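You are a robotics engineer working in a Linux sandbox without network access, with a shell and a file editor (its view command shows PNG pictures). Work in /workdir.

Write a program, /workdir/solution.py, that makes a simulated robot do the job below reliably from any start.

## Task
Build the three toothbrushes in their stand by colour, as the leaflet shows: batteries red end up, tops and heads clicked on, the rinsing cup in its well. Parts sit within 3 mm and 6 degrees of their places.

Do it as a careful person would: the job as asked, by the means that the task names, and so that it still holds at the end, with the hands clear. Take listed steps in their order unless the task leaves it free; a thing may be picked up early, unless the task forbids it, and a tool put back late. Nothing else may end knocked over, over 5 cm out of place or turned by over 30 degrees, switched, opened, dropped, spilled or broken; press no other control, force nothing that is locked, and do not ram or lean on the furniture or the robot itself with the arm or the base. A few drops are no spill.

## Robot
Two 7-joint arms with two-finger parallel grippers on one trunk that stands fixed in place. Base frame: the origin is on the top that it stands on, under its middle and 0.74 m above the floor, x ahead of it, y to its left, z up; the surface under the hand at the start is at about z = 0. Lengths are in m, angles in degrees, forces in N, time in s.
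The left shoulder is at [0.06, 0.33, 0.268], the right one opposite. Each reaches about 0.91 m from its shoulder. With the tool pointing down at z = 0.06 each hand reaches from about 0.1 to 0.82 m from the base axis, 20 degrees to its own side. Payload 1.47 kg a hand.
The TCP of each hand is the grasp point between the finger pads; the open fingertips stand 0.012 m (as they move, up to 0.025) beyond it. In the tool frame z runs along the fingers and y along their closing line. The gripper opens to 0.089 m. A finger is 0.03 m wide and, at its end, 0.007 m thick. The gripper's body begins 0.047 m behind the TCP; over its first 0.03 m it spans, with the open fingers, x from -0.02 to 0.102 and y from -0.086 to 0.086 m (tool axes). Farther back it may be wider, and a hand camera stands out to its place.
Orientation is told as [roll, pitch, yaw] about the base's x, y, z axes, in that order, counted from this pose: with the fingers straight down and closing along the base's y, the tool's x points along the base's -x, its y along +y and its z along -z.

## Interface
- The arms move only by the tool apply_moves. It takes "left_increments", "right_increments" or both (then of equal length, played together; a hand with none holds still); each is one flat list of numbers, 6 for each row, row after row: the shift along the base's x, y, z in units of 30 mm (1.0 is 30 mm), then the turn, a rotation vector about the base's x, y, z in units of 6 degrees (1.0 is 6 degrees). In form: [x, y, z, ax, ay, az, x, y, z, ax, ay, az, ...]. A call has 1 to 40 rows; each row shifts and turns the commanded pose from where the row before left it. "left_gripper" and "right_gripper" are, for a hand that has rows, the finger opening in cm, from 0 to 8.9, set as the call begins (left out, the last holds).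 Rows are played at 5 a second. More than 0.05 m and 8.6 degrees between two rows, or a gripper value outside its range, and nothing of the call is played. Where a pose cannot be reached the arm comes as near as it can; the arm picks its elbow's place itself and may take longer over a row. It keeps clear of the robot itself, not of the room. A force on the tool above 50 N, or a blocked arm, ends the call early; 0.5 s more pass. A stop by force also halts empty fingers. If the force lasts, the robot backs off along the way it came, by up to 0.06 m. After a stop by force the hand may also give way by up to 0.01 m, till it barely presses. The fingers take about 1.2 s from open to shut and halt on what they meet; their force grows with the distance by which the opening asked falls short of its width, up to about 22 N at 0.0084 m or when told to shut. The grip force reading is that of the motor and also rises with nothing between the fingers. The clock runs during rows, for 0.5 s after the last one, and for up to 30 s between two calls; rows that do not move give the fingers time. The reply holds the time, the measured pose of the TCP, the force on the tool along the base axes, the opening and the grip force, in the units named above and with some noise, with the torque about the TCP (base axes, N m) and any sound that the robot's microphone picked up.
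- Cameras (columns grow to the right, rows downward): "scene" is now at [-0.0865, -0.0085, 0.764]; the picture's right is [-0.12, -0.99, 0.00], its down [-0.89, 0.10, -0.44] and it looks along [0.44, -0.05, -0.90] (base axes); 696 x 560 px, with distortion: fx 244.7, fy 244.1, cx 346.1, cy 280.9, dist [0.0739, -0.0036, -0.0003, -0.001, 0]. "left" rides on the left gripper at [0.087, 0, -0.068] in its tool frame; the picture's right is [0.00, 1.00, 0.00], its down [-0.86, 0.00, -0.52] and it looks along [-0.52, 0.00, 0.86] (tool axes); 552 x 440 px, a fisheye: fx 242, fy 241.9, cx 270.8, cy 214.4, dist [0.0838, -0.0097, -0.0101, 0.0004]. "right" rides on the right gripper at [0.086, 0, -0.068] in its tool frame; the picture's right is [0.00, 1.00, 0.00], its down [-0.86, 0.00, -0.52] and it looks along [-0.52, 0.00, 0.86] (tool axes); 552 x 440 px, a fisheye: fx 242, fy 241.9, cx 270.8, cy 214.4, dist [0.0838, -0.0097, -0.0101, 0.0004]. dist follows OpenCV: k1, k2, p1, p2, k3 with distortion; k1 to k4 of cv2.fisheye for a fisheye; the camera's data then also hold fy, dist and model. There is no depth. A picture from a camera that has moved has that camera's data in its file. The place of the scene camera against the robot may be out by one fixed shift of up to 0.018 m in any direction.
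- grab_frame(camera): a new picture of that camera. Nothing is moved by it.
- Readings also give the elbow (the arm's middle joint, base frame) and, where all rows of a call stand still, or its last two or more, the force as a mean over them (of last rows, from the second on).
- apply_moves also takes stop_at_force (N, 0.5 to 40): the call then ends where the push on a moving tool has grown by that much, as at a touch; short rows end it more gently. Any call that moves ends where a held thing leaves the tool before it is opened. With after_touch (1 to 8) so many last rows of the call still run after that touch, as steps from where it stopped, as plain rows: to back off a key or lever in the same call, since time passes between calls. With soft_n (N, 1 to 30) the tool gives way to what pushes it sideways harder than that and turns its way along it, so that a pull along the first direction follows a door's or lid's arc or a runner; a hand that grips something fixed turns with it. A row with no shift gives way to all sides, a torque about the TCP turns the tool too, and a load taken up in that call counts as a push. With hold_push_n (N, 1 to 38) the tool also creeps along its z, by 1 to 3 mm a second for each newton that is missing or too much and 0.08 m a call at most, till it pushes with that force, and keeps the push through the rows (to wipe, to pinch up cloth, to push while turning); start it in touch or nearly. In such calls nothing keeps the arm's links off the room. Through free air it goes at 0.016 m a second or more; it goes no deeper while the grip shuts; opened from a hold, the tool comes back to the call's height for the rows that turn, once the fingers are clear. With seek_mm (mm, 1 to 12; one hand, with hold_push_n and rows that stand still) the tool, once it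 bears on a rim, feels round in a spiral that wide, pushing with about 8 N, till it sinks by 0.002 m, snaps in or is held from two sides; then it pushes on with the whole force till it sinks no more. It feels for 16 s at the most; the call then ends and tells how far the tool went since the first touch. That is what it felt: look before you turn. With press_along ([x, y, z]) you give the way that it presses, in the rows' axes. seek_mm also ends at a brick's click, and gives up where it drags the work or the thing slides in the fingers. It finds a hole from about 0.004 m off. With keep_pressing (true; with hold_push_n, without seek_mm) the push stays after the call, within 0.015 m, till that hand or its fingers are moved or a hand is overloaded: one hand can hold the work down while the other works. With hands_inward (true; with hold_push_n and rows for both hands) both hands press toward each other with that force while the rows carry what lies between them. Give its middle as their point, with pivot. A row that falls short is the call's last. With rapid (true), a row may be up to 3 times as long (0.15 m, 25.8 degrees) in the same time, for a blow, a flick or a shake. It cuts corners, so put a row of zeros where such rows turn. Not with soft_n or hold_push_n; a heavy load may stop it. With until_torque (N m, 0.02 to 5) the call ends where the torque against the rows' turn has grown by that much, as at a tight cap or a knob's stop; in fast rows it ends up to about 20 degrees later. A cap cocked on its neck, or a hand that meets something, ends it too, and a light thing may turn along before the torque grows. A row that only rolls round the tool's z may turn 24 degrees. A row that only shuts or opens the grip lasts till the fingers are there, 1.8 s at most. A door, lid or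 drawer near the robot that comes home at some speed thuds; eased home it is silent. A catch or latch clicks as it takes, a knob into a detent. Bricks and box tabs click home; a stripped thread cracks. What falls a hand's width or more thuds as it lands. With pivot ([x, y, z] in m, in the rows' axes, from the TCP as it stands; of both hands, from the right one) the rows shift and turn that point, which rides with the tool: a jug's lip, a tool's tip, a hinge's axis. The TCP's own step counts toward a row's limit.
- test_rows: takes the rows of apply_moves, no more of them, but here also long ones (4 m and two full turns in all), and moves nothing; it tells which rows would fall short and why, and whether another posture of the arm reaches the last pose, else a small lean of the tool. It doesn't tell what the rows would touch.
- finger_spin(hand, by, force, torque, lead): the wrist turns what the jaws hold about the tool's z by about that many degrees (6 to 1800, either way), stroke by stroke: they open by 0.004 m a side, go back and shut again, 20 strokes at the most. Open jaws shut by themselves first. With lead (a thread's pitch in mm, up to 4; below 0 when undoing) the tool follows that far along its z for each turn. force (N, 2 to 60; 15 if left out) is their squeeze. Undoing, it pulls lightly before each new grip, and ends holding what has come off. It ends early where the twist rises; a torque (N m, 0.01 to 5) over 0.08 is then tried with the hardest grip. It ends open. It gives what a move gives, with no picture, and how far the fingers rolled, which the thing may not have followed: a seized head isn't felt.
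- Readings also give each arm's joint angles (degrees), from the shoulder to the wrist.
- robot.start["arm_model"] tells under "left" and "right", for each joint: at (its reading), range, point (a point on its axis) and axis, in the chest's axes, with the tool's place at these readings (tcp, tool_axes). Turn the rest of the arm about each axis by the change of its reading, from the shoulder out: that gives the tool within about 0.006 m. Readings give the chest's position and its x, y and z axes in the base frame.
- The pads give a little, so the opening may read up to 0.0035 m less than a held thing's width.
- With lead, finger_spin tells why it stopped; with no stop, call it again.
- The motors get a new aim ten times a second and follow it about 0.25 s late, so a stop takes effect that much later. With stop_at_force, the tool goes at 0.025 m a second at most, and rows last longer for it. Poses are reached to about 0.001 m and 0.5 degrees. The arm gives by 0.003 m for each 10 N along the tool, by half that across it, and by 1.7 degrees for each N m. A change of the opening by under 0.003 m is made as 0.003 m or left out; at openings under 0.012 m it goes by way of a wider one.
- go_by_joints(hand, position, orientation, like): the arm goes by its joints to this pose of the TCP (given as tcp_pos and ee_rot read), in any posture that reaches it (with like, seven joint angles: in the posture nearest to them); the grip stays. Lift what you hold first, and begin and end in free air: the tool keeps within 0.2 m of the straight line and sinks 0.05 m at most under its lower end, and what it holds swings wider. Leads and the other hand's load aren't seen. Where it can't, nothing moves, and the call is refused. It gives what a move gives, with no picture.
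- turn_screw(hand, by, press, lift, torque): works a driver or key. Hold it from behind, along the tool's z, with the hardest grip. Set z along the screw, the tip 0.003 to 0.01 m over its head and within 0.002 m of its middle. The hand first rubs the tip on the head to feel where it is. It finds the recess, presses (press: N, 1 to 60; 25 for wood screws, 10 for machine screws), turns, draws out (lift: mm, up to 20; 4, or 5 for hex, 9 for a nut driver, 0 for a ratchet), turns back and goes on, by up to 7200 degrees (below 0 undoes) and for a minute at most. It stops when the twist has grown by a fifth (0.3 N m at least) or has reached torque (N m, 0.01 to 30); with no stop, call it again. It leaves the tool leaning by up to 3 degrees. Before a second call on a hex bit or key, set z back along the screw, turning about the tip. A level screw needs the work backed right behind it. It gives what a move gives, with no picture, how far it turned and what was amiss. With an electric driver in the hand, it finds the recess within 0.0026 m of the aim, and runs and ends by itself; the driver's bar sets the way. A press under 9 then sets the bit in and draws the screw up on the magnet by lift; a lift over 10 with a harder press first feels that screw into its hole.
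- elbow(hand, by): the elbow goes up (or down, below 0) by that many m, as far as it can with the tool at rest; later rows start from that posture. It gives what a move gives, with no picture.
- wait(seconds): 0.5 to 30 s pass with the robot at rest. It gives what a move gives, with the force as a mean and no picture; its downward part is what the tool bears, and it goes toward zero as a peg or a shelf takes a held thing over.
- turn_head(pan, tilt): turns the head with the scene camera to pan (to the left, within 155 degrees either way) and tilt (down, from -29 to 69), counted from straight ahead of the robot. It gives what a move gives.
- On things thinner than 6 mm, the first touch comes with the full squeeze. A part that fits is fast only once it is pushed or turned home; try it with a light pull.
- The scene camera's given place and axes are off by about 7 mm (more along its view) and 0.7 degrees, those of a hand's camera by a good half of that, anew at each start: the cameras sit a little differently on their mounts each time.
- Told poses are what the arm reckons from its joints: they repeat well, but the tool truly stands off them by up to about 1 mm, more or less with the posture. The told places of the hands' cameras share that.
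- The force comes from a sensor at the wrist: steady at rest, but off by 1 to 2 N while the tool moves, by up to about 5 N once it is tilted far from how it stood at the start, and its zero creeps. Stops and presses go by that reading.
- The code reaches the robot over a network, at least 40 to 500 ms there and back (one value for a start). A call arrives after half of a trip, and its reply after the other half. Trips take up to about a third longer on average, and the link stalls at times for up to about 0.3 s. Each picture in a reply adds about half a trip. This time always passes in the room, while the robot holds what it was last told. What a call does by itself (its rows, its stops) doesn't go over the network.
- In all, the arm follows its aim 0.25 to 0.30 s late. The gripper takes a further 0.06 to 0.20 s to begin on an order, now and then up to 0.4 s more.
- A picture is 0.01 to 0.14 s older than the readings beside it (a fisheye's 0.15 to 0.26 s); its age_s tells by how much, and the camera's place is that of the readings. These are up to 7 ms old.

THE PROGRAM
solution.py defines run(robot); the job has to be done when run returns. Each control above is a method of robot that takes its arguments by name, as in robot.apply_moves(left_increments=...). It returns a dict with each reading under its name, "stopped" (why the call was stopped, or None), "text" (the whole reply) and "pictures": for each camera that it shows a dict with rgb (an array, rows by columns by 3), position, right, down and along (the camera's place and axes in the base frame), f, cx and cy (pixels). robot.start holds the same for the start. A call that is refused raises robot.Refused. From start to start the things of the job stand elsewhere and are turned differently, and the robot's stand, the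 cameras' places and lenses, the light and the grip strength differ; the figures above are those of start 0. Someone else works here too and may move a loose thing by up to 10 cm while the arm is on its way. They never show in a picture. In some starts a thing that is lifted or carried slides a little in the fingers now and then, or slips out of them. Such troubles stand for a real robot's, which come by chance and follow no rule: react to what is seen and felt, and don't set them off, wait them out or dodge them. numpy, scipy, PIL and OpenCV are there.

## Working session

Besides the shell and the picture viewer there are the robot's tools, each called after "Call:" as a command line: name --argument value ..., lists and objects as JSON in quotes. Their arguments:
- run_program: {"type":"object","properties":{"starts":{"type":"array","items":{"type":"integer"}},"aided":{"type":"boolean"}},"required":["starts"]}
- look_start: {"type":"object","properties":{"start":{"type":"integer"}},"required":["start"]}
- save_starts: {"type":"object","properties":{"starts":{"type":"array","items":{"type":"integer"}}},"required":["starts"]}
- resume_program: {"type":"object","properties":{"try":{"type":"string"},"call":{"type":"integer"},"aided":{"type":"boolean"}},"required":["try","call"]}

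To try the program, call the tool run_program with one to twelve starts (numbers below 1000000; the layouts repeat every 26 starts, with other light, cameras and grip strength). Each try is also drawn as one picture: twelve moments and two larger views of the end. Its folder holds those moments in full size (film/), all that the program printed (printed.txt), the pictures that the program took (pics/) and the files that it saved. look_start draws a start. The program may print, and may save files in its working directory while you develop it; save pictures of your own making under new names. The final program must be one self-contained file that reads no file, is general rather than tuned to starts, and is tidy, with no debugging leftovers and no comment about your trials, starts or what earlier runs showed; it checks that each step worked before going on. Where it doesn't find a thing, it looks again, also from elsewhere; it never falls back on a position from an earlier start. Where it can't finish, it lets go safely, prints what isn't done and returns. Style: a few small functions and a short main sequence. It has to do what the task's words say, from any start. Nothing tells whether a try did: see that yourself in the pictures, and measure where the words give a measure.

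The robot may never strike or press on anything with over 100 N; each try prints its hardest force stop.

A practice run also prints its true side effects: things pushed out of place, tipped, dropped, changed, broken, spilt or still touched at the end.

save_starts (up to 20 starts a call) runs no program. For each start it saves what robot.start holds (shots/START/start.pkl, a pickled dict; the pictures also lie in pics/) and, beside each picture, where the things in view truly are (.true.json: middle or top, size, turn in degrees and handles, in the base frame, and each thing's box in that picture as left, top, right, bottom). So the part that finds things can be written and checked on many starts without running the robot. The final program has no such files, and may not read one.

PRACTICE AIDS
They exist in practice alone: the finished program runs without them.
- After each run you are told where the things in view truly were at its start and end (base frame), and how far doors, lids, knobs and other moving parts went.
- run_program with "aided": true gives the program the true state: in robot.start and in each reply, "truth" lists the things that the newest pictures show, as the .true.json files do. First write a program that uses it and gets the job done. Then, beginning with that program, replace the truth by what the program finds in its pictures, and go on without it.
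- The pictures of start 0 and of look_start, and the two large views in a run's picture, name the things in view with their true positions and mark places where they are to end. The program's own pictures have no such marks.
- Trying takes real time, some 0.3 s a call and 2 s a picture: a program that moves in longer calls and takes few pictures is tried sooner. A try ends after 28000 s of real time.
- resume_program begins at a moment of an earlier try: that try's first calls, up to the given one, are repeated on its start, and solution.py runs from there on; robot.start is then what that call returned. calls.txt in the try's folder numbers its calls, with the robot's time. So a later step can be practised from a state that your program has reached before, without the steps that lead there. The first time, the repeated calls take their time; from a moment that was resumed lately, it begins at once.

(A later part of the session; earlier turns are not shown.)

```bash
cd /workdir && cat src/a_base.py src/b_things.py src/c_see.py
```

```text
"""Builds three toothbrushes in their stand in the leaflet's order, then puts the cup in its well.

Poses are 4 x 4 matrices in the base frame. A part's z is its axis and its button or bristles face -x.
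A hand's z runs from the TCP back to the wrist, its fingers close along y and its camera sits at -x.
"""
from contextlib import suppress
from dataclasses import dataclass
from itertools import product

import cv2
import numpy as np
from numpy.linalg import inv, norm
from scipy.optimize import minimize
from scipy.spatial.transform import Rotation

MM = 0.001


class Setback(Exception):
    """A step did not work, so the robot has to look again."""


# ---------------------------------------------------------------- geometry

def pose(place=(0, 0, 0), yaw=0.0, pitch=0.0):
    (c, cp), (s, sp) = np.cos(np.radians([yaw, pitch])), np.sin(np.radians([yaw, pitch]))
    x, y, z = place
    return np.array([[c * cp, -s, c * sp, x], [s * cp, c, s * sp, y], [-sp, 0, cp, z], [0, 0, 0, 1]])


def put(T, points):
    return points @ T[:3, :3].T + T[:3, 3]


def raised(T, height):
    return pose((0, 0, height)) @ T


def moved(T, step):
    """T after a shift and a turn (rotation vector) about its own origin, both in base axes."""
    T = T.copy()
    T[:3, :3] = Rotation.from_rotvec(step[3:]).as_matrix() @ T[:3, :3]
    T[:3, 3] += step[:3]
    return T


def step_between(A, B):
    return np.r_[B[:3, 3] - A[:3, 3], Rotation.from_matrix(B[:3, :3] @ A[:3, :3].T).as_rotvec()]


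def apart(A, B):
    """The distance between two poses, with a degree counted as nearly two millimetres."""
    return norm(step_between(A, B) * [1, 1, 1, .1, .1, .1])


def yaw_of(T):
    return np.degrees(np.arctan2(-T[0, 1], T[1, 1]))


def pitch_of(T):
    return np.degrees(np.arctan2(-T[2, 0], T[2, 2]))


def wrapped(angle):
    return (angle + 180) % 360 - 180


def unit(v):
    return v / (norm(v, axis=-1, keepdims=True) + 1e-12)


def lathe(*profile, sides=32):
    """Points of a round body about z, from (height, radius) pairs in mm."""
    heights, radii = np.transpose(profile)
    levels = np.union1d(heights, np.arange(heights[0], heights[-1], 10))
    a = np.linspace(0, 2 * np.pi, sides, endpoint=False)
    return np.array([(r * c, r * s, z) for z, r in zip(levels, np.interp(levels, heights, radii))
                     for c, s in zip(np.cos(a), np.sin(a))]) * MM


def lattice(xs, ys, zs):
    return np.array(list(product(xs, ys, zs)), float) * MM


def slab(xs, ys, top):
    """Points on the top and the bottom of a box, from its limits in mm."""
    return lattice(*(np.linspace(a, b, int((b - a) / 10) + 1) for a, b in (xs, ys)), [0, top])


# ---------------------------------------------------------------- the things of the job

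@dataclass(eq=False)
class Kind:
    name: str
    pieces: list                # convex pieces of its outline: (points, colour), None for the part's own colour
    length: float
    width: float
    pinch: float                # how far above its foot the pads take it
    middle: float               # how far above its foot the middle of its coloured body is
    lying: tuple                # height of the middle of its foot, and its pitch, when it lies on the table
    seat: float                 # height of its foot once it is built in
    rim: float                  # height of what it has to pass to get there
    entered: float              # with its foot below this height it is past that rim
    click: float = 0            # the push that clicks it home
    squeeze: float = 1          # by how much at most the fingers are told to close beyond its width
    mark: np.ndarray = None     # white spot that shows its front


def spot(radius, height, *depths):
    """Points of a round spot that faces -x."""
    across = np.linspace(-radius, radius, 9)
    points = lattice(np.negative(depths), across, across)
    return points[norm(points[:, 1:], axis=1) <= radius * MM] + [0, 0, height * MM]


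def arc(depth, radii, angles):
    """Rows of points across a round edge on one side of a head's crown."""
    a, r = np.meshgrid(np.radians(np.arange(*angles, 5)), np.arange(*radii, .25), indexing='ij')
    return np.dstack([np.full(a.shape, depth), r * np.sin(a), 66.4 + r * np.cos(a)]) * MM


GRIP = Kind('grip', [(lathe((0, 12.8), (25, 14.8), (66, 14.8)), None),
                     (lathe((66, 11.7), (72, 11.7), (74, 10.3)), None)],
            length=.074, width=.0296, pinch=.055, middle=.036, lying=(.0148, 90), seat=.010, rim=.030, entered=.017)
BATTERY = Kind('battery', [(lathe((0, 7), (31, 7)), 'black'), (lathe((31, 7), (49, 7)), 'shiny red')],
               length=.050, width=.014, pinch=.050, middle=.040, lying=(.007, 90), seat=.046, rim=.084, entered=.065)
TOP = Kind('top', [(lathe((0, 14.7), (15, 14.6), (30, 14.2), (42, 13.2), (52, 10.7), (58, 8.2), (58.7, 6.4)), None)],
           length=.074, width=.029, pinch=.035, middle=.029, lying=(.016, 94), seat=.076, rim=.097, entered=.0805,
           click=24, mark=spot(4.5, 33, 14.2))
HEAD = Kind('head', [(lathe((0, 7.5), (14, 7.2), (32, 4.1)), None), (lathe((32, 4.1), (44, 3.3), (60, 3.3)), None),
                     (put(pose((0, 0, .066), pitch=90), lathe((-3, 6.9), (1, 6.9), (4.5, 5.8))), None)],
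            length=.073, width=.014, pinch=.034, middle=.029, lying=(.0075, 90), seat=.134, rim=.1495, entered=.147,
            click=18, mark=spot(6, 66, 5, 8, 11))
CROWN = [(lathe((32, 4.1), (44, 2.1), (60, 2.1)), (1, 0)),     # a head's neck, disc and bristles as the cameras show them
         (put(pose((0, 0, .0664), pitch=90), lathe((-3, 6.2), (2.5, 6.2), (3.5, 5.2))), (1, 0)),
         (put(pose((0, 0, .0664), pitch=90), lathe((-10.2, 6.5), (-3, 6.5))), (0, 1))]
CROWN_EDGES = [arc(4.5, (4, 6.3), (20, 120)), arc(-3, (5.8, 8.1), (10, 70)), arc(-10, (5, 8), (3, 70))]
CUP = Kind('cup', [(lathe((0, 22.7), (80, 29.1), (82, 27.8)), None)],
           length=.082, width=.058, pinch=.065, middle=.041, lying=(.0227, 85.5), seat=.010, rim=.030, entered=.016, squeeze=.0055)

COLOURS = ('blue', 'pink', 'green')
WELLS = {'blue': .06, 'pink': 0, 'green': -.06, 'yellow': -.1265}      # along the stand's y; its front faces -x
RINGS = [(lathe((30, 22.2), sides=48) + [0, WELLS[colour], 0], colour) for colour in COLOURS]
STAND = slab((-52, 43), (-168.5, 94), 30)
BLOCK = slab((-50, 50), (-85, 85), 15)
DECK = .032         # no higher than this are the stand and the block's pegs
PEG = .018          # height of a head's foot on its peg
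LEAFLET = np.r_[put(pose(pitch=27), lattice([0], range(-210, 211, 15), range(0, 301, 15))),
                put(pose(pitch=27), lattice(range(15, 70, 15), [-210, 210], range(150, 301, 15))),
                lattice(range(60, 200, 15), [-210, 210], range(0, 100, 15))]


@dataclass(eq=False)
class Part:
    kind: Kind
    colour: str
    pose: np.ndarray = None     # None while it is not known where it is
    handled: bool = False
    lost: bool = False          # its pose is in doubt after a setback
    clicked: bool = False
    built: bool = False

    def __str__(self):
        return f'{self.colour} {self.kind.name}' + ' (red end up)' * (self.kind is BATTERY)

    @property
    def pieces(self):
        return [(points, colour or self.colour) for points, colour in self.kind.pieces]

    @property
    def tint(self):
        return 'red' if self.kind is BATTERY else self.colour

    @property
    def points(self):
        mark = [] if self.kind.mark is None else [self.kind.mark[::7]]
        return np.concatenate([points[::3] for points, _ in self.pieces] + mark + [[[0, 0, self.kind.length]]])


# ---------------------------------------------------------------- seeing

TABLE_RGB = np.array([.59, .50, .37], np.float32)
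HUES = {'blue': (195, 250, .12), 'green': (72, 160, .22), 'pink': (325, 374, .27), 'red': (356, 378, .58),
        'yellow': (37, 58, .66), 'wood': (18, 33, .5)}      # hue from, hue to, least saturation
CELL = 3 * MM
GRID = np.stack(np.meshgrid(np.arange(0, .72, CELL), np.arange(-.63, .63, CELL), [0], indexing='ij'), -1)[:, :, 0]


def sample(image, pixels):
    flat = pixels.reshape(len(pixels), -1, 2).astype(np.float32)
    return cv2.remap(image, flat, None, cv2.INTER_LINEAR).reshape(pixels.shape[:-1] + image.shape[2:])


class View:
    """A hand camera's picture, colour-balanced on the table. mount is that camera's measured error of place."""

    def __init__(self, picture, mount):
        self.picture, self.mount, self.masks = picture, mount, {}
        self.told = pose(picture['position'])
        self.told[:3, :3] = Rotation.from_matrix(np.c_[picture['right'], picture['down'], picture['along']]).as_matrix()
        rgb = picture['rgb'].astype(np.float32)
        table = sample(rgb, self.pixels(GRID[30:180:4, 20:-20:4])).reshape(-1, 3)
        table = table[table[:, 0] > .5 * np.percentile(table[:, 0], 98)]
        gain = TABLE_RGB / np.median(table, axis=0)
        self.rgb = np.minimum(rgb * gain, 255 * gain.min())     # so that glare stays white
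        self.hue, self.saturation, self.value = cv2.split(cv2.cvtColor(cv2.GaussianBlur(self.rgb, (0, 0), .7), cv2.COLOR_RGB2HSV))

    @property
    def frame(self):
        return self.told @ self.mount

    def project(self, rays):
        lens = self.picture
        side = norm(rays[..., :2], axis=-1) + 1e-12
        angle = np.minimum(np.arctan2(side, rays[..., 2]), 1.45)
        scale = angle * np.polyval([*lens['dist'][::-1], 1], angle ** 2) / side
        return rays[..., :2] * scale[..., None] * [lens['f'], lens['fy']] + [lens['cx'], lens['cy']]

    def pixels(self, points):
        return self.project(put(inv(self.frame), points))

    def mask(self, colour):
        if colour not in self.masks:
            chroma = self.saturation * self.value
            if colour == 'dark':
                mask = (self.value < .27) & (chroma < .075)
            elif colour == 'black':     # a battery's glossy sleeve, which mirrors the table
                around = cv2.medianBlur(np.uint8(np.clip(self.value, 0, 1) * 255), 51) / 255
                mask = (self.mask('dark') > 0) | (self.value < .72 * around) & (self.mask('shiny red') == 0)
            elif colour == 'shiny red':
                mask = self.mask('red') + self.mask('pink') > 0
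            elif colour == 'open':      # not hidden by the hand, the lens's rim or a part
                mask = sum(self.mask(other) for other in ('dark', *WELLS)) == 0
                mask[int(self.picture['cy']) + 165:] = False
            elif colour == 'white':
                mask = (self.saturation < .26) & (self.value > .3)
            else:
                low, high, least = HUES[colour]
                mask = ((self.hue - low) % 360 < high - low) & (self.saturation > least) & (chroma > .03)
            self.masks[colour] = mask.astype(np.float32)
        return self.masks[colour]


def shares(views, points, *colours):
    """Per colour and point, the share of the views with a free sight of the point that show the colour there."""
    hits = seen = 0
    for view in views:
        pixels = view.pixels(points)
        steepness = np.maximum(unit(view.frame[:3, 3] - points)[..., 2], 0) ** 2
        free, *found = (sample(view.mask(colour), pixels) for colour in ('open', *colours))
        hits, seen = hits + steepness * np.array(found), seen + steepness * np.maximum(found, free)
    return hits / np.maximum(seen, .08 * len(views))


def outline(pieces, T):
    """Per convex piece at T (camera axes): the points of its silhouette that others leave free, and the normals there."""
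    bodies = [put(T, points) for points, _ in pieces]
    axis = unit(np.concatenate(bodies).mean(0))
    plane = np.linalg.svd(axis[None])[2][1:]
    plane[1] = np.cross(axis, plane[0])

    def flat(points):
        return points @ plane.T / np.maximum(points @ axis, 1e-3)[:, None]

    rims = [body[cv2.convexHull(flat(body).astype(np.float32) * 1e3, returnPoints=False)[:, 0]] for body in bodies]
    for i, rim in enumerate(rims):
        ahead = np.roll(rim, -1, 0)
        along = np.r_[0, np.cumsum(norm(unit(ahead) - unit(rim), axis=1))]
        count = int(np.clip(along[-1] / .007, 4, 100))
        spots = np.interp(np.linspace(0, along[-1], count, endpoint=False), along, np.arange(len(along)))
        edge, part = spots.astype(int), spots[:, None] % 1
        points, normals = rim[edge] * (1 - part) + ahead[edge] * part, unit(np.cross(ahead[edge], rim[edge]))
        free = np.ones(len(points), bool)
        for j, other in enumerate(rims):
            if j > i or j < i and pieces[j][1] == pieces[i][1]:
                free &= ((unit(points) + .002 * normals) @ np.cross(np.roll(other, -1, 0), other).T > 0).any(1)
        yield points[free], normals[free]


def edges(view, pieces, T, reach, floor):
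    """Outline points and normals (camera axes) in free sight, and how many pixels farther out the real edge lies."""
    found, f = [np.zeros((0, 7))], view.picture['f']
    local = inv(view.frame) @ T
    steps = np.arange(-1, 1.001, 1 / np.ceil(2 * max(2, reach * f / norm(local[:3, 3])) + 4))
    steps *= len(steps) // 2 / 2
    middles = (steps[1:] + steps[:-1]) / 2
    for (points, normals), (_, colour) in zip(outline(pieces, local), pieces):
        if not len(points):
            continue
        pixels = view.project(unit(points)[:, None] + normals[:, None] * steps[:, None] / f)
        inside = sample(view.mask(colour), pixels) > .5
        nearness = np.where(inside[:, :-1] & ~inside[:, 1:] & (abs(middles) < steps[-1] - 2), abs(middles), np.inf)
        window = np.clip(nearness.argmin(1)[:, None] + np.arange(-4, 5), 0, len(middles) - 1)
        change = np.diff(sample(view.rgb, pixels), axis=1)[np.arange(len(points))[:, None], window]
        slope = np.maximum((change * unit(change.sum(1))[:, None]).sum(2), 0) ** 2 + 1e-12
        offset = np.where(np.isfinite(nearness.min(1)), (slope * middles[window]).sum(1) / slope.sum(1), np.inf)
        outside = len(steps) // 2 + 5
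        clear = (sample(view.mask('open'), pixels[:, outside]) > .5) | inside[:, outside]
        keep = (clear | np.isfinite(offset)) & (put(view.frame, points)[:, 2] > floor)
        found.append(np.c_[points, normals, offset][keep])
    found = np.concatenate(found)
    return found[:, :3], found[:, 3:6], found[:, 6]


def on_table(shift=10 * MM, turn=0):
    """Freedoms for fit: likely steps (shift, rotation vector) of a thing that rests on something."""
    return np.diag([shift, shift, 0, 0, 0, np.radians(turn)])


def fit(views, pieces, T, freedoms, floor=-1, reaches=(9, 6, 3, 2), calibrate=False):
    """Moves T until the outline lies on the edges in the views; also gives the share of the outline that does.

    With calibrate, the mount of the camera that took the views is fitted too.
    """
    play = np.diag([4 * MM, 4 * MM, 8 * MM, .005, .005, .005]) * calibrate
    total, match = np.zeros(len(freedoms) + 6), 0
    for reach in reaches:
        rows, offsets, scales = [], [], []
        for view in views:
            points, normals, offset = edges(view, pieces, T, reach * MM, floor)
            scale = view.picture['f'] / norm(points, axis=1)
            outward = normals @ view.frame[:3, :3].T
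            by_thing = np.c_[outward, np.cross(put(view.frame, points) - T[:3, 3], outward)] @ freedoms.T
            rows.append(np.c_[by_thing, -np.c_[normals, np.cross(points, normals)] @ play] * scale[:, None])
            offsets.append(offset)
            scales.append(scale)
        rows, offsets, scales = map(np.concatenate, (rows, offsets, scales))
        hit, step = np.isfinite(offsets), np.zeros(len(total))
        for _ in range(4):
            weighted = rows[hit].T / (1 + ((offsets - rows @ step) / np.maximum(scales * reach * MM / 4, .6))[hit] ** 2)
            step = np.linalg.solve(weighted @ rows[hit] + np.eye(len(step)), weighted @ offsets[hit] - total)
        total += step
        T = moved(T, step[:-6] @ freedoms)
        views[0].mount[:] = views[0].mount @ moved(np.eye(4), step[-6:] @ play)
        match = np.sum(abs(offsets - rows @ step) < np.maximum(1, scales * .8 * MM)) / max(len(offsets), 25)
    return T, match
```

```bash
cd /workdir && cat src/d_find.py
```

```text
# ---------------------------------------------------------------- finding

def best_match(layers, yaws):
    """The place and yaw where templates fit maps of the table best. layers: (map, template points, weight)."""
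    best, half = (-np.inf, None), 90
    for yaw in yaws:
        total = 0
        for chart, points, weight in layers:
            kernel = np.zeros((2 * half + 1,) * 2, np.float32)
            cells = np.round(put(pose(yaw=yaw), points)[:, :2] / CELL).astype(int) + half
            np.add.at(kernel, tuple(cells.T), weight / len(points))
            total = total + cv2.filter2D(chart.astype(np.float32), -1, kernel, borderType=cv2.BORDER_CONSTANT)
        if total.max() > best[0]:
            best = total.max(), pose(GRID.reshape(-1, 3)[total.argmax()], yaw)
    return best


def find_box(views, box, colour):
    """The pose of the stand or the block (but for a half turn), or None."""
    chart, = shares(views, GRID + box.max(0) * [0, 0, 1], colour)
    outward = np.sign(box - box.mean(0))
    border = ((box == box.min(0)) | (box == box.max(0)))[:, :2].any(1)
    layers = [(chart, box, 1), (chart, (box - 5 * MM * outward)[border], 1), (chart, (box + 8 * MM * outward)[border], -1)]
    score, T = best_match(layers, range(0, 180, 3))
    return fit(views, [(box, colour)], T, on_table(turn=3))[0] if score > 1 else None


def find_stand(views):
    def ringed(T):
        return sum(shares(views, put(T, .9 * ring + .1 * ring.mean(0)), colour).mean() for ring, colour in RINGS)

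    T = find_box(views, STAND, 'white')
    return None if T is None else max(T, T @ pose(STAND.mean(0) * [2, 2, 0], 180), key=ringed)


def find_leaflet(views):
    white, = shares(views, GRID, 'white')
    foot = lattice(range(4, 60, 8), range(-205, 206, 10), [0])
    front = lattice([-5, -12, -20], range(-205, 206, 10), [0])
    sides = lattice(range(4, 40, 4), [-225, -215, 215, 225], [0])
    score, T = best_match([(white, foot, 1), (white, front, -.7), (white, sides, -.3)], range(-40, 41, 2))
    return T if score > .45 else None


def filled(views, part, poses, size=.5):
    """For each pose, how much of the part's core (its body scaled by size) shows in its colours."""
    parts = []
    for points, colour in part.pieces:
        core = size * points[::max(1, len(points) // 47)] + (1 - size) * points.mean(0)
        parts.append(shares(views, np.array([put(T, core) for T in poses]), colour)[0].mean(1))
    return np.mean(parts, axis=0)


def blobs(chart):
    count, labels, stats, middles = cv2.connectedComponentsWithStats((chart > .6).astype(np.uint8))
    return [GRID[0, 0] + np.r_[middles[i, ::-1], 0] * CELL for i in range(1, count) if stats[i, cv2.CC_STAT_AREA] > 2]


def upright(T):
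    return T[2, 2] > .99


def slope_of(T):
    """The heading of a part's axis and its angle from the vertical."""
    return np.degrees([np.arctan2(T[1, 2], T[0, 2]), np.arccos(np.clip(T[2, 2], -1, 1))])


def sloped_pose(kind, middle, yaw, pitch):
    """A part by the place of its coloured middle and the slope of its axis. A top's button then faces sideways."""
    return pose(middle, yaw, pitch) @ pose((0, 0, -kind.middle), -90)


def lying_pose(kind, place, yaw):
    height, pitch = kind.lying
    return sloped_pose(kind, (*place[:2], height + kind.middle * np.cos(np.radians(pitch))), yaw, pitch)


def refit(views, part, T, reaches=(9, 6, 3, 2)):
    """Fits a resting part near T. The score is 1 if both its edges and its inside show as they should."""
    floor = DECK if T[2, 3] > 5 * MM and upright(T) else -1
    T, match = fit(views, part.pieces, T, on_table(turn=0 if upright(T) else 15), floor, reaches)
    return T, match * min(1, filled(views, part, [T])[0] / .6)


def guesses(views, part, high, low, loose):
    for place in filter(loose, blobs(high)):
        for foot in (0, PEG) if part.kind is HEAD else (0,):
            yield pose(place + [0, 0, foot])
    for place in filter(loose, blobs(low)):
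        poses = [lying_pose(part.kind, place, yaw) for yaw in range(0, 360, 15)]
        best = filled(views, part, poses, size=1).argmax()
        yield from (poses[best], poses[best - 12])


def overlap(a, b):
    axes = [put(T, np.outer(np.linspace(.15, .65, 6), [0, 0, part.kind.length])) for part, T in (a, b)]
    return norm(axes[0][:, None] - axes[1], axis=2).min() < .3 * (a[0].kind.width + b[0].kind.width)


def find_parts(views, parts, loose):
    """Sets the poses of the parts that are found at places that loose() accepts, and None for the others."""
    tints = sorted({part.tint for part in parts})
    high, low = (dict(zip(tints, shares(views, GRID + [0, 0, z * MM], *tints))) for z in (42, 9))
    found = []
    for part in {(part.kind, part.tint): part for part in parts}.values():
        for T in guesses(views, part, high[part.tint], low[part.tint], loose):
            if filled(views, part, [T])[0] > .3:
                found.append((*refit(views, part, T, (13, 9, 6, 3, 2)), part))
    taken = []
    for part in parts:
        part.pose = None
    for T, score, like in sorted(found, key=lambda entry: -entry[1]):
        part = next((p for p in parts if p.pose is None and (p.kind, p.tint) == (like.kind, like.tint)), None)
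        if part and score > .35 and not any(overlap((part, T), other) for other in taken):
            taken.append((part, T))
            part.pose = faced(views, part, T)[0] if upright(T) else T


def find_fallen(views, part, free):
    """The best pose and its score for a part at any height and slope, where free() accepts the points of its axis."""
    kind, chance, best = part.kind, np.random.default_rng(0), (None, 0)
    axis = np.outer(np.linspace(.1, .8, 5), [0, 0, kind.length])
    layers = [GRID + [0, 0, z * MM] for z in (9, 25, 42, 68)]
    for place in blobs(np.max([shares(views, layer, part.tint)[0] * free(layer) for layer in layers], axis=0)):
        cells = lattice(range(-39, 40, 3), range(-39, 40, 3), range(6, 82, 3)) + place
        cells = cells[(shares(views, cells, part.tint)[0] > .75) & free(cells)]
        if len(cells) < 25:
            continue
        tries = np.c_[chance.choice(cells, 900), chance.uniform(0, 360, 900), np.degrees(np.arccos(chance.uniform(-.7, 1, 900)))]
        for spread in (3, 2, 1, 0):
            poses = np.array([sloped_pose(kind, middle, yaw, pitch) for *middle, yaw, pitch in tries])
            score = filled(views, part, poses, size=1) * free(np.array([put(T, axis) for T in poses])).mean(1)
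            leaders = tries[np.argsort(-score)[:15]]
            tries = np.repeat(leaders, 20, axis=0) + chance.normal(0, spread, (300, 5)) * [MM, MM, MM, 3, 3]
        *middle, yaw, pitch = leaders[0]
        for start in (sloped_pose(kind, middle, yaw, pitch), sloped_pose(kind, middle, yaw + 180, 180 - pitch)):
            freedoms = np.r_[np.eye(3, 6) * 10 * MM, np.c_[np.zeros((2, 3)), start[:3, :2].T] * .25]
            T, match = fit(views, part.pieces, start, freedoms, reaches=(9, 6, 4, 3, 2))
            T = sloped_pose(kind, put(T, np.array([0, 0, kind.middle])), *slope_of(T) * [1, not upright(T)])
            score = match * min(1, filled(views, part, [T])[0] / .6)
            if score > best[1] and free(put(T, axis)).all() and norm(T[:3, 3] - start[:3, 3]) < .025:
                best = T, score
    return best


def faced(views, part, T):
    """T turned about its axis so that the button or bristles are where the views show them, and how well they show."""
    if part.kind.mark is None:
        return T, 0
    turns = np.arange(-180, 180, 1.0)
    poses = np.array([T @ pose(yaw=turn) for turn in turns])
    marks = np.array([put(P, part.kind.mark) for P in poses])
    beside = 1.15 * np.ptp(part.kind.mark[:, 2]) * T[:3, 2]
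    hits = seen = 0
    for view in views:
        sight = view.frame[:3, 3] - marks.mean(1)
        facing = np.clip((unit(sight) * -poses[:, :3, 0]).sum(1) * 3, 0, 1) / norm(sight, axis=1) ** 2
        weight = facing * (sample(view.value, view.pixels(marks)) > .05).mean(1)
        pale = 1 - view.mask(part.colour) if part.kind is TOP else view.rgb.min(2) * (view.saturation < .36)
        on, above, below = (sample(pale, view.pixels(marks + shift)).mean(1) for shift in (0, beside, -beside))
        hits, seen = hits + weight * (on - (above + below) / 2), seen + weight
    score = hits / np.maximum(seen, .3 * np.max(seen) + 1e-9)
    peak = np.maximum(score - .6 * score.max(), 0) * (abs(wrapped(turns - turns[score.argmax()])) < 60)
    return T @ pose(yaw=np.angle(peak @ np.exp(1j * np.radians(turns)), deg=True)), score.max()


def crown_faced(view, T):
    """A standing head's pose turned so that a drawing of its crown is most like the view, and how like it that is."""
    middle = put(T, CROWN[1][0].mean(0)[None])
    half = int(17 * MM * view.picture['f'] / norm(middle - view.frame[:3, 3]))
    corner, size = view.pixels(middle)[0].round() - half, (2 * half + 1,) * 2
    rgb = cv2.getRectSubPix(view.rgb, size, tuple(corner + half)).reshape(-1, 3)
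    tones = rgb / (rgb.sum(1, keepdims=True) + .05)

    def unlike(guess):
        canvas = np.zeros((*np.multiply(size, 8), 2), np.float32)
        pieces = [(put(T @ pose(yaw=guess[0]), points), paint) for points, paint in CROWN]
        for points, paint in sorted(pieces, key=lambda piece: -norm(piece[0].mean(0) - view.frame[:3, 3])):
            pixels = (view.pixels(points) - corner - guess[1:]) * 8 + 3.5
            cv2.fillConvexPoly(canvas, cv2.convexHull(np.int32(pixels * 16)), paint, shift=4)
        drawing = cv2.GaussianBlur(cv2.resize(canvas, size, interpolation=cv2.INTER_AREA), (0, 0), .8).reshape(-1, 2)
        drawing = np.c_[drawing, np.ones(len(drawing))]
        return np.var(drawing @ np.linalg.lstsq(drawing, tones, rcond=None)[0] - tones, axis=0).sum() / tones.var(0).sum()

    start = min(np.outer(range(0, 360, 15), [1, 0, 0]), key=unlike)
    simplex = start + np.r_[np.zeros((1, 3)), np.diag([8, 1, 1])]
    best = minimize(unlike, start, method='Nelder-Mead', options={'initial_simplex': simplex, 'xatol': .1, 'fatol': 1})
    return T @ pose(yaw=best.x[0]), 1 - best.fun


def crown_twist(view, T):
    """By how many degrees a held head is turned from T: the turn that makes the two sides of its crown look most alike."""
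    shades, unlike = np.log(cv2.GaussianBlur(view.rgb, (0, 0), .6) + .03), 0
    guesses = list(product(np.arange(-10, 10.1, .5), np.arange(-1.2, 1.21, .04) * MM))
    poses = [T @ pose((0, aside, 0), turn) for turn, aside in guesses]
    for edge in CROWN_EDGES:
        sides = [np.array([put(P, edge * [1, side, 1]) for P in poses]) for side in (1, -1)]
        left, right = (np.diff(sample(shades, view.pixels(points)), axis=2) for points in sides)
        unlike = unlike + np.log(((left - right) ** 2).sum((1, 2, 3)) / (left ** 2 + right ** 2 + 1e-9).sum((1, 2, 3)) + .01)
    return guesses[np.argmin(unlike)][0]
```

```bash
cd /workdir && cat src/e_hand.py src/f_bench.py
```

```text
# ---------------------------------------------------------------- the hands

WRIST = np.array([0, 0, .247])
OPEN = .088
ROBOT = np.concatenate([lathe((0, 65), (12, 65), (13, 50), (330, 50), sides=12) + [.06, y, 0] for y in (.33, -.33)]
                       + [lathe((0, 44), (60, 44), sides=12), lattice(range(-40, 66, 15), [-25, 0, 25], [70, 110]),
                          lattice([-20, 10], [-25, 0, 25], range(110, 280, 20))])
ROOM = np.array([.78, -.70])                # the walls ahead and to the right begin no nearer than this


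def fingertips(opening):
    return np.interp(opening, [.03, .05, .089], [.025, .0226, .012])


def hand_boxes(opening):
    """Boxes (lowest corner, highest corner) that hold the half of the hand at y > 0."""
    pad, tip = opening / MM / 2, fingertips(opening) / MM
    out, bend, up = (np.interp(pad, [0, 15, 29, 44.5], link) for link in ([51, 65, 76, 87], [31, 32, 39, 48], [37, 43, 52, 66]))
    ys = np.linspace(pad + 13, out, 6)
    zs = np.interp((ys[1:] + ys[:-1]) / 2, [ys[0], pad + 30, out], [42 - tip, bend, up])
    return MM * np.array([[(-15, pad, -tip), (15, pad + 9, 45 - tip)],
                          [(-15, pad, 10 - tip), (15, pad + 13, 45 - tip)],
                          *([(-9, inner, z), (9, outer, up + 24)] for inner, outer, z in zip([pad, *ys[1:]], ys[1:], zs)),
                          [(-33, 0, 47), (22, 53, 80)],
                          [(-37, 0, 70), (37, 53, 150)],
                          [(30, 0, 82), (56, 17, 122)],
                          [(-111, 0, 80), (-76, 14, 100)],
                          [(-100, 0, 67), (-76, 14, 80)],
                          [(-90, 0, 85), (-37, 14, 125)],
                          [(-42, 0, 150), (42, 42, 200)],
                          [(-95, 0, 205), (95, 125, 290)]])


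def crowding(T, boxes, obstacles):
    """0 where the boxes at T have plenty of room, more the nearer they come to things, infinite where they touch."""
    local = put(inv(T), obstacles[norm(obstacles - put(T, WRIST / 2), axis=1) < .24])
    local[:, 1] = abs(local[:, 1])
    beyond = np.maximum(np.maximum(boxes[:, 0] - local[:, None], local[:, None] - boxes[:, 1]), 0)
    corners = put(T, boxes[:, list(product((0, 1), repeat=3)), [0, 1, 2]].reshape(-1, 8, 3))
    room = np.minimum(ROOM[0] - corners[..., 0], corners[..., 1] - ROOM[1]).min(1)
    gaps = np.minimum(np.sqrt((beyond ** 2).sum(2).min(0, initial=1)), room)
    gaps[2:] = np.minimum(gaps[2:], corners[2:, :, 2].min(1))
    return np.inf if min(gaps.min(), corners[..., 2].min()) < 1.5 * MM else np.sum(np.maximum(1 - gaps / (25 * MM), 0) ** 3) * 3


def rows_along(start, path, stride=np.inf, turn=np.inf):
    rows = []
    for A, B in zip([start] + path, path):
        step = step_between(A, B)
        count = int(np.ceil(max(norm(step[:3]) / stride, np.degrees(norm(step[3:])) / turn, 1)))
        rows += [np.r_[step[:3] / .03, np.degrees(step[3:]) / 6] / count] * count
    return rows


class Arm:
    """An arm's kinematics. It works with its third joint at zero, which keeps the elbow up and off the walls."""

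    def __init__(self, start, side):
        model, chest = start['arm_model'][side], start['chest position']
        self.sign = 1 if side == 'left' else -1
        self.zero, self.range = np.array(model['at']), np.transpose(model['range'])
        self.points, self.axes = np.add(model['point'], chest), unit(np.array(model['axis']))
        self.shoulder, self.home = self.points[1], pose(np.add(model['tcp'], chest))
        self.home[:3, :3] = Rotation.from_matrix(np.transpose(model['tool_axes']) * [-1, 1, -1]).as_matrix()

    def chain(self, joints):
        """The hand's pose, and each joint's place and axis."""
        T, places, axes = np.eye(4), [], []
        turns = Rotation.from_rotvec(self.axes * (joints - self.zero)[:, None], degrees=True).as_matrix()
        for point, axis, turn in zip(self.points, self.axes, turns):
            places.append(put(T, point))
            axes.append(T[:3, :3] @ axis)
            T = T @ np.r_[np.c_[turn, point - turn @ point], [[0, 0, 0, 1]]]
        return T @ self.home, np.array(places), np.array(axes)

    def posture(self, T):
        """The joint angles that put the hand at T, or None."""
        joints = np.array([-self.sign * self.bearing(T), -20, 0, 110, 0, 80, self.twist(T)])
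        for _ in range(30):
            H, places, axes = self.chain(joints)
            if apart(H, T) < .1 * MM:
                joints[6] = wrapped(joints[6])
                free = np.all(joints > self.range[0] + 3) and np.all(joints < self.range[1] - 3)
                return joints if free and joints[5] > 5 and places[3, 1] > ROOM[1] + .09 else None
            jacobian = np.c_[np.cross(axes, H[:3, 3] - places), axes].T * (np.arange(7) != 2)
            step = np.degrees(np.linalg.pinv(jacobian) @ step_between(H, T))
            joints += step * min(1, 20 / abs(step).max())

    def bearing(self, T):
        x, y, _ = put(T, WRIST) - self.shoulder
        return np.degrees(np.arctan2(y, x))

    def twist(self, T):
        """About how far the wrist is wound from the middle of its range."""
        return wrapped(self.sign * (yaw_of(T) - self.bearing(T)) - 180)

    def effort(self, T):
        """How awkward a pose is."""
        arm, twist = put(T, WRIST) - self.shoulder, abs(self.twist(T))
        if twist > 168 or norm(arm[:2]) < .15 or norm(arm) > .70:
            return np.inf
        outward = -T[:2, 2] @ unit(arm[:2])     # pointing outward straightens the wrist, where it may flip over
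        from_other = norm(put(T, WRIST)[:2] - self.shoulder[:2] * [1, -1])
        strains = [(twist - 130) / 30, (.27 - norm(arm[:2])) / .045, (norm(arm) - .55) / .06,
                   (outward - .25) / .15, (.34 - from_other) / .04]
        return np.sum(np.maximum(strains, 0) ** 2) + (pitch_of(T) / 35) ** 2


class Hand:
    def __init__(self, robot, side):
        self.robot, self.side, self.arm = robot, side, Arm(robot.start, side)
        self.rest = pose((.30, .50 * self.arm.sign, .32), 150 * self.arm.sign)
        self.aloft = pose((.24, .20 * self.arm.sign, .60), 145 * self.arm.sign)     # turns the shoulder's bulge away
        self.mount = np.eye(4)
        self.load = self.hold = None    # the part it holds, and that part's pose in the hand
        self.read(robot.start)

    def read(self, reply):
        """Takes in a call's readings and tells why the call was stopped, if it was."""
        self.pose = pose(reply[f'{self.side}_tcp_pos'])
        self.pose[:3, :3] = Rotation.from_euler('xyz', reply[f'{self.side}_ee_rot'], degrees=True).as_matrix()
        self.opening, self.joints = reply[f'{self.side}_opening'], reply[f'{self.side}_joint angles']
        self.support = reply[f'{self.side}_wrist_force'][2]
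        if self.load and any(sound in str(reply.get('heard')) for sound in ('snap', 'click')):
            self.load.clicked = True
        if self.load and (self.opening < self.load.kind.width / 3 or 'left the tool' in str(reply['stopped'])):
            part, self.load, part.pose = self.load, None, None
            raise Setback(f'the {part} slipped out of the fingers')
        return reply['stopped']

    def look(self):
        self.read(self.robot.wait(seconds=.5))
        return View(self.robot.grab_frame(camera=self.side)['pictures'][self.side], self.mount)

    @property
    def held(self):
        return self.pose @ self.hold

    def check_load(self, slide=5 * MM, shift=.5 * MM):
        """Measures in a picture how the held part has slid in the fingers, and gives that picture."""
        view, closing, freedoms = self.look(), self.pose[:3, 1], np.zeros((3, 6))
        freedoms[:, :3] = [0, 0, slide], 2 * MM * closing, shift * np.cross(closing, [0, 0, 1])
        T, match = fit([view], self.load.pieces, self.held, freedoms, self.load.kind.rim, (12, 8, 5, 3, 2))
        DEBUG_held(self, 'over', view, T, match)
        if match < .25:
            raise Setback(f'the {self.load} does not sit in the fingers as it should')
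        self.hold = inv(self.pose) @ T
        return view

    def can_follow(self, path):
        increments = {f'{self.side}_increments': np.ravel(rows_along(self.pose, path)).tolist()}
        try:
            return 'every row is in reach' in self.robot.test_rows(**increments)['text']
        except self.robot.Refused:
            return False

    def play(self, T=None, stride=.045, still=0, **options):
        """Moves straight to T, stays for so many rows, and tells why it was stopped if it was."""
        rows = rows_along(self.pose, [] if T is None else [T], stride, 8.4) + [np.zeros(6)] * still
        return self.read(self.robot.apply_moves(**{f'{self.side}_increments': np.ravel(rows[:40]).tolist()}, **options))

    def move(self, T, slack=5 * MM, **options):
        """Moves straight through free air."""
        if self.play(T, **options) or apart(self.pose, T) > slack:
            raise Setback(f'the {self.side} hand did not get where it was going')

    def swing(self, goal):
        """Goes to these joint angles in hops so short that the robot takes them directly; by rows where it declines."""
        hops = int(abs(goal - self.joints)[:6].max() / 65) + 1
        for joints in np.linspace(self.joints, goal, hops + 1)[1:]:
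            path = [self.arm.chain(between)[0] for between in np.linspace(self.joints, joints, 9)[1:]]
            position, angles = path[-1][:3, 3], Rotation.from_matrix(path[-1][:3, :3]).as_euler('xyz', degrees=True)
            try:
                if self.read(self.robot.go_by_joints(hand=self.side, position=position.tolist(),
                                                     orientation=angles.tolist(), like=joints.tolist())):
                    raise Setback(f'the {self.side} arm was stopped on its way')
            except self.robot.Refused:
                for T in path:
                    self.move(T)

    def line_up(self, T):
        """Brings the foot of the held part as exactly as can be to where it is with the hand at T."""
        self.move(T, still=1)
        for _ in range(4):
            miss = (T @ self.hold - self.held)[:3, 3] * [1, 1, 0]
            if norm(miss) < .4 * MM:
                break
            self.move(pose(.8 * miss) @ self.pose, still=1)

    def lift(self, height):
        self.move(raised(self.pose, height), slack=12 * MM, stride=.02)

    def lower(self, depth, force):
        """Goes down by depth or till it meets something, and tells whether it did."""
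        return bool(self.play(raised(self.pose, -depth), stride=2 * MM, stop_at_force=force))

    def press(self, force, **options):
        self.play(still=14, hold_push_n=force, press_along=[0, 0, -1], **options)

    def ease(self, unloaded):
        """Rises till the hand no longer presses on anything."""
        for _ in range(5):
            if self.support - unloaded < 2:
                break
            self.play(raised(self.pose, .3 * MM * (self.support - unloaded)), still=2)

    def set_opening(self, opening):
        self.play(still=4, **{f'{self.side}_gripper': round(opening * 100, 2)})


# ---------------------------------------------------------------- the bench: what is where, and ways across it

HOVER = .07
CRUISE = .18        # at this height the hand and its load pass over any loose part
OUTLOOKS = [(.34, .36, 30), (.36, .06, 0), (.36, .14, 130), (.32, .42, 190)]        # x, y, yaw of the left hand
OTHER_OUTLOOKS = [(.44, .44, 90), (.42, .20, 50), (.26, .10, 70), (.30, .22, 220)]


def covers(T, points, place):
    """Whether places lie over or under a thing at T, if that is known."""
    local = put(inv(T), place) if T is not None else place + np.inf
    return np.all(((points.min(0) < local) & (local < points.max(0)))[..., :2], axis=-1)


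def boxes_of(opening, part=None, hold=None):
    if part is None:
        return hand_boxes(opening)
    points = put(hold, part.points)
    return np.r_[hand_boxes(opening), [[points.min(0) * [1, 0, 1], points.max(0)]]]


def cheapest(options, count):
    return [option for option in sorted(options, key=lambda option: option[0])[:count] if option[0] < np.inf]


class Bench:
    def __init__(self, robot):
        self.hands = [Hand(robot, 'left'), Hand(robot, 'right')]
        self.parts = [Part(kind, colour) for kind in (GRIP, BATTERY, TOP, HEAD) for colour in COLOURS]
        self.parts.append(Part(CUP, 'yellow'))
        self.stand = self.block = self.leaflet = None
        self.pegs = {}

    def seat(self, part):
        return self.stand @ pose((0, WELLS[part.colour], part.kind.seat))

    def resting(self, *but):
        """The parts that are not held and whose poses are known, with these poses."""
        return [(part, self.seat(part) if part.built else part.pose) for part in self.parts
                if part.pose is not None and part not in but and all(part is not hand.load for hand in self.hands)]

    def obstacles(self, *but):
        things = [(self.stand, STAND), (self.block, BLOCK), (self.leaflet, LEAFLET)]
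        things += [(T, np.array([[0, 0, DECK - PEG]])) for T in self.pegs.values()]
        things += [(T, part.points) for part, T in self.resting(*but)]
        return np.concatenate([ROBOT] + [put(T, points) for T, points in things if T is not None])

    def way(self, hand, A, B, boxes):
        """Poses from above A to above B as the arm swings, at the lowest height with room to spare; or None."""
        obstacles, options = self.obstacles(), []
        for height in np.arange(CRUISE, .41, .02):
            ends = [hand.arm.posture(raised(T, max(height - T[2, 3], 0))) for T in (A, B)]
            if all(joints is not None for joints in ends):
                path = [hand.arm.chain(joints)[0] for joints in np.linspace(*ends, 31)]
                worst = max(min(crowding(T, boxes, obstacles), 99) + 50 * max(CRUISE - .01 - T[2, 3], 0) for T in path)
                options.append((worst + 3 * height, path))
                if worst < .05:
                    break
        return min(options, key=lambda option: option[0])[1] if options else None

    def can_visit(self, hand, *stops):
        """Whether the arm can go from stop to stop. Each is a pose and the boxes of the hand on its way there."""
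        path = [hand.pose]
        for T, boxes in stops:
            way = None if hand.arm.posture(T) is None else self.way(hand, path[-1], T, boxes)
            if way is None:
                return False
            path += way[::2] + [T]
        return hand.can_follow(path[1:])

    def travel(self, hand, T):
        way = self.way(hand, hand.pose, T, boxes_of(hand.opening, hand.load, hand.hold))
        if way is None:
            raise Setback(f'the {hand.side} arm finds no way')
        if apart(hand.pose, way[0]) > 4 * MM:
            hand.move(way[0])
        hand.swing(hand.arm.posture(way[-1]))
        if apart(hand.pose, T) > 4 * MM:
            hand.move(T)

    def park(self):
        """Takes the empty hands out of each other's way, the lower one first, and opens them."""
        for hand in sorted(self.hands, key=lambda hand: hand.pose[2, 3]):
            if apart(hand.pose, hand.rest) > 4 * MM:
                self.travel(hand, hand.rest)
            if hand.opening < OPEN - 4 * MM:
                hand.set_opening(OPEN)

    def make_room(self, T):
        """Raises the arm that stands next to T, so that the other one fits by."""
        hand = min(self.hands, key=lambda hand: norm(hand.arm.shoulder - T[:3, 3]))
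        self.travel(hand, hand.aloft)

    def look_round(self, outlooks):
        views = []
        for hand in self.hands:
            for x, y, yaw in outlooks:
                self.travel(hand, pose((x, y * hand.arm.sign, .30), yaw * hand.arm.sign))
                views.append(hand.look())
            self.park()
        return views

    def look_at(self, T):
        """A close view of a place from its -x side, or from as near to that side as a hand gets."""
        obstacles, boxes, options = self.obstacles(), hand_boxes(OPEN), []
        for turn, back, height in product((0, -15, 15, -30, 30, -50, 50), (.05, 0, -.04), (.12, .16, .20, .24)):
            outlook = pose(T[:3, 3], yaw_of(T) + turn) @ pose((-back, 0, height))
            cost = crowding(outlook, boxes, obstacles) + (turn / 15) ** 2 + 25 * (height - back)
            options += [(cost + hand.arm.effort(outlook), hand, outlook) for hand in self.hands]
        for _, hand, outlook in cheapest(options, 15):
            if self.can_visit(hand, (outlook, boxes)):
                self.travel(hand, outlook)
                view = hand.look()
                self.park()
                return view
        raise Setback('no hand gets a close look')

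    def calibrate(self, views):
        """Measures how each hand's camera sits on its mount, from the stand's rings seen from several sides."""
        for hand in reversed(self.hands):
            own = [view for view in views if view.mount is hand.mount]
            for twist, height, ahead in ((230, .2, 0), (140, .14, .03), (50, .14, -.03), (50, .22, .05)):
                T = pose(self.stand[:3, 3], hand.arm.bearing(self.stand) + hand.arm.sign * twist) @ pose((ahead, 0, height))
                while crowding(T, hand_boxes(hand.opening), self.obstacles()) > .1 and T[2, 3] < .3:
                    T = raised(T, .02)
                if self.can_visit(hand, (T, hand_boxes(hand.opening))):
                    self.travel(hand, T)
                    own.append(hand.look())
            self.park()
            self.stand, _ = fit(own, RINGS, self.stand, on_table(turn=5), reaches=(12, 9, 6, 3, 2, 2), calibrate=True)

    def find_fixtures(self, views):
        found = find_stand(views), find_box(views, BLOCK, 'wood'), find_leaflet(views)
        self.stand, self.block, self.leaflet = (old if new is None else new for new, old
                                                in zip(found, (self.stand, self.block, self.leaflet)))

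    def find_loose_parts(self, views):
        def loose(place):
            return not (covers(self.stand, STAND, place) or covers(self.leaflet, LEAFLET, place))

        find_parts(views, [part for part in self.parts if not part.built], loose)
        for part in filter(self.on_peg, self.parts):
            part.pose = self.pegs[part] = part.pose @ pose(yaw=(yaw_of(self.block) - yaw_of(part.pose) + 90) % 180 - 90)

    def on_peg(self, part):
        """Whether a head is still as it was put on the block, square to it."""
        T = None if part.handled else part.pose
        return T is not None and T[2, 3] == PEG and covers(self.block, BLOCK, T[:3, 3])

    def get_ready(self):
        """Finds the stand, measures the cameras by it and then finds everything."""
        for hand in self.hands:
            hand.play(raised(hand.pose, .37 - hand.pose[2, 3]))
        for hand in self.hands:
            hand.swing(hand.arm.posture(hand.rest))
        views = []
        for outlooks in (OUTLOOKS, OTHER_OUTLOOKS):
            if self.stand is None:
                views += self.look_round(outlooks)
                self.find_fixtures(views)
        if self.stand is None:
            raise Setback('the stand is nowhere to be seen')
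        self.find_loose_parts(views)
        self.calibrate(views)
        self.find_fixtures(views)
        self.find_loose_parts(views)

    def find_fallen(self, views, part):
        """Takes a pose at any height and slope for the part if that fits the views clearly better than its present one."""
        def free(points):
            clear = ~covers(self.leaflet, LEAFLET, points)
            for other, T in self.resting(part):
                local = put(inv(T), points) - [0, 0, other.kind.middle]
                clear &= (norm(local[..., :2], axis=-1) > other.kind.width / 2) | (abs(local[..., 2]) > .6 * other.kind.length)
            return clear

        T, score = find_fallen(views, part, free)
        if score > max(.35, 0 if part.pose is None else 1.15 * refit(views, part, part.pose, (2,))[1]):
            part.pose = T
        DEBUG_fallen(part, T, score)

    def search(self, part):
        """Looks for a part on its seat and all over the table; from other places too if it is not found."""
        views, part.built, part.lost = [], False, False
        for outlooks in (OUTLOOKS, OTHER_OUTLOOKS):
            views += self.look_round(outlooks)
            self.find_fixtures(views)
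            self.find_loose_parts(views)
            self.find_fallen(views, part)
            if self.shows_seated(self.look_at(self.seat(part)), part):
                part.pose, part.built = self.seat(part), part.clicked or not part.kind.click
            elif part.pose is not None and not upright(part.pose):
                middle = put(part.pose, np.array([0, 0, part.kind.middle])) * [1, 1, 0]
                views += [self.look_at(pose(middle, slope_of(part.pose)[0] + side)) for side in (-90, 90)]
                self.find_fallen(views, part)
            if part.pose is not None:
                return
        raise Setback(f'the {part} is nowhere to be seen')

    def measure_stand(self, view):
        """Takes the stand's place anew from a close view of its rings and of what is built so far."""
        pieces = RINGS + [(put(inv(self.stand) @ self.seat(part), points), colour) for part in self.parts
                          if part.built and part.kind is not BATTERY for points, colour in part.pieces]
        T, match = fit([view], pieces, self.stand, on_table(3 * MM, turn=1), .029, (7, 5, 3, 2))
        DEBUG_stand(self, T, match)
        if match > .4:
            self.stand = T
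        return match > .4

    def shows_seated(self, view, part):
        self.measure_stand(view)
        seat = self.seat(part)
        T, match = fit([view], part.pieces, seat, np.diag([MM, MM, MM, 0, 0, 0]), part.kind.rim, (4, 3, 2))
        last = part.pieces[-1][0]
        tinted = shares([view], put(T, (last + last.mean(0)) / 2), part.tint).mean()
        DEBUG_seen('seated', part, T, match, tinted)
        return match > (.2 if part.kind is BATTERY else .35) and tinted > .06 and apart(T, seat) < 4 * MM

    def face(self, part):
        """Finds which way a standing part faces, going round it till its front shows. Gives the likely error in degrees."""
        for _ in range(6):
            view = self.look_at(part.pose)
            T = relocate(view, part)
            front, shown = crown_faced(view, T) if part.kind is HEAD else faced([view], part, T)
            DEBUG_seen('faced', part, front, shown)
            part.pose = front if shown > .45 else T @ pose(yaw=90)
            if abs(wrapped(yaw_of(part.pose) - yaw_of(T))) < 30:
                x, y, _ = put(inv(front), view.frame[:3, 3])
                return 1 + (np.degrees(np.arctan2(y, -x)) / 17) ** 2
        raise Setback(f'the front of the {part} is not to be seen')


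def relocate(view, part):
    """The pose of a resting part as a close view shows it."""
    T, score = refit([view], part, part.pose)
    DEBUG_seen('relocated', part, T, score)
    if score < (.3 if upright(T) else .4):
        raise Setback(f'the {part} is not where it was')
    return T


# ---------------------------------------------------------------- choosing a hand and a grasp

def between_pads(part, hold):
    """Where the part begins and ends along the fingers' closing line, as far as the pads reach."""
    x, y, z = put(hold, np.concatenate([points for points, _ in part.pieces] + [[[0, 0, part.kind.length]]])).T
    return np.percentile(y[(abs(x) < 15 * MM) & (z > -fingertips(part.kind.width))], [0, 100])


def wide(part, hold):
    """An opening that clears the part."""
    return min(OPEN, 1.15 * (part.kind.length if abs(hold[1, 2]) > .5 else part.kind.width) + 10 * MM)


def upright_grasps(part):
    """Hand poses on a standing part, each with a cost: the pads are best kept off a top's button."""
    for yaw, pitch in product(range(-180, 180, 180 if part.kind is HEAD else 15), (0, -20, 20, -35, 35)):
        if part.kind is not HEAD or pitch == 0:
            cost = 6 * (part.kind is TOP and 30 < abs(yaw) < 150)
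            yield part.pose @ pose((0, 0, part.kind.pinch), yaw, pitch) @ pose((0, 0, 10 * MM)), cost


def lying_grasp(part, along, aside, yaw, lean):
    """A hand pose on a lying part, so far along it from its foot and so far beside its axis.

    The fingertips stay just clear of the table, or of where the table would be if the part lay flat on it.
    """
    kind = part.kind
    table = part.pose @ inv(pose((0, 0, kind.lying[0]), pitch=kind.lying[1]) @ pose(yaw=-90))
    height = max(3 * MM, kind.width / 2 - 13 * MM) + 15 * MM * np.sin(np.radians(abs(lean)))
    return table @ pose((along, aside, height), yaw, lean) @ pose((0, 0, fingertips(kind.length if yaw % 180 else kind.width)))


def righting_grasps(part, leans=range(35, 56, 5)):
    """Grasps near the foot of a lying part that lean toward its upper end."""
    along = max(18 * MM, .75 * part.kind.width - 4 * MM)
    return [(lying_grasp(part, along, 0, yaw, sign * lean), 0) for lean in leans for yaw, sign in ((0, 1), (180, -1))]


def shifting_grasps(part):
    """Grasps anywhere along a lying part or, for one that lies against something, by its two ends."""
    length, leans = part.kind.length, range(-40, 41, 20)
    for share, yaw, lean in product((.1, .2, .35, .5, .7, .85), (0, 180), leans):
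        yield lying_grasp(part, share * length, 0, yaw, lean), 7 * abs(share - .35)
    for aside, yaw, lean in product((-11, -6, 0, 6, 11), (90, -90), leans[1:-1]):
        yield lying_grasp(part, length / 2, aside * MM, yaw, lean), 10 + abs(aside) / 3


def standing_places(bench, part):
    """Upright poses on the table with nothing near them, each with a cost for how far off it is."""
    obstacles = bench.obstacles(part)[::2, :2]
    return [(pose(place, yaw), 2 * norm(place - part.pose[:3, 3]) + 10 * max(abs(place[1]) - .48, 0))
            for place in lattice(range(200, 641, 40), range(-560, 561, 40), [0])
            if norm(obstacles - place[:2], axis=1).min() > .075 for yaw in range(0, 360, 30)]


def lying_places(bench, part):
    """Lying poses on the table, each with a cost for how hard it is to stand the part up from there."""
    obstacles, boxes, options = bench.obstacles(part), hand_boxes(wide(part, pose())), []
    for place, cost in standing_places(bench, part):
        T = lying_pose(part.kind, place[:3, 3], yaw_of(place))
        _, (grasp, _) = righting_grasps(Part(part.kind, part.colour, T), [40])
        options.append((cost + min(hand.arm.effort(grasp) for hand in bench.hands), T, grasp))
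    return [(T, cost + crowding(grasp, boxes, obstacles)) for cost, T, grasp in cheapest(options, 200)]


def choose(bench, part, grasps, targets, dearest=np.inf, hands=None):
    """The easiest (hand, part's pose in that hand, target) for taking the part to one of the targets, or None."""
    known, options, tried = {}, [], set()
    at_start = bench.obstacles(part)
    at_end = bench.obstacles(part, *[other for other in bench.parts if other.built and other.colour == part.colour])

    def key(hand, T):
        return hand, np.round(T + 1e-7, 3).tobytes()

    def tightness(hand, T, boxes, obstacles):
        if key(hand, T) not in known:
            known[key(hand, T)] = np.inf if hand.arm.posture(T) is None else max(
                crowding(raised(T, height), boxes, obstacles) for height in (0, .03, HOVER))
        return known[key(hand, T)]

    for (grasp, cost), hand in product(grasps, hands or bench.hands):
        arm, hold, best = hand.arm, inv(grasp) @ part.pose, (np.inf, None)
        boxes = hand_boxes(wide(part, hold))
        if arm.effort(grasp) < np.inf and tightness(hand, grasp, boxes, at_start) < np.inf:
            ends = [(T, T @ inv(hold), extra) for T, extra in targets]
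            ends = [(extra + arm.effort(end) + abs(arm.twist(end) - arm.twist(grasp)) / 600, T, end) for T, end, extra in ends]
            for least, T, end in cheapest(ends, 60):
                if least < best[0] and least + tightness(hand, end, boxes, at_end) < best[0]:
                    best = least + tightness(hand, end, boxes, at_end), T
            cost += arm.effort(grasp) + tightness(hand, grasp, boxes, at_start) + best[0]
            options.append((cost, hand, hold, boxes, best[1]))
    for cost, hand, hold, boxes, T in cheapest(options, len(options)):
        stops = (part.pose @ inv(hold), boxes), (T @ inv(hold), boxes_of(np.ptp(between_pads(part, hold)), part, hold))
        if cost < dearest and key(hand, T @ inv(hold)) not in tried and bench.can_visit(hand, *stops[hand.load is part:]):
            DEBUG_plan(part, cost, hand, hold, T)
            return hand, hold, T
        tried.add(key(hand, T @ inv(hold)))
```

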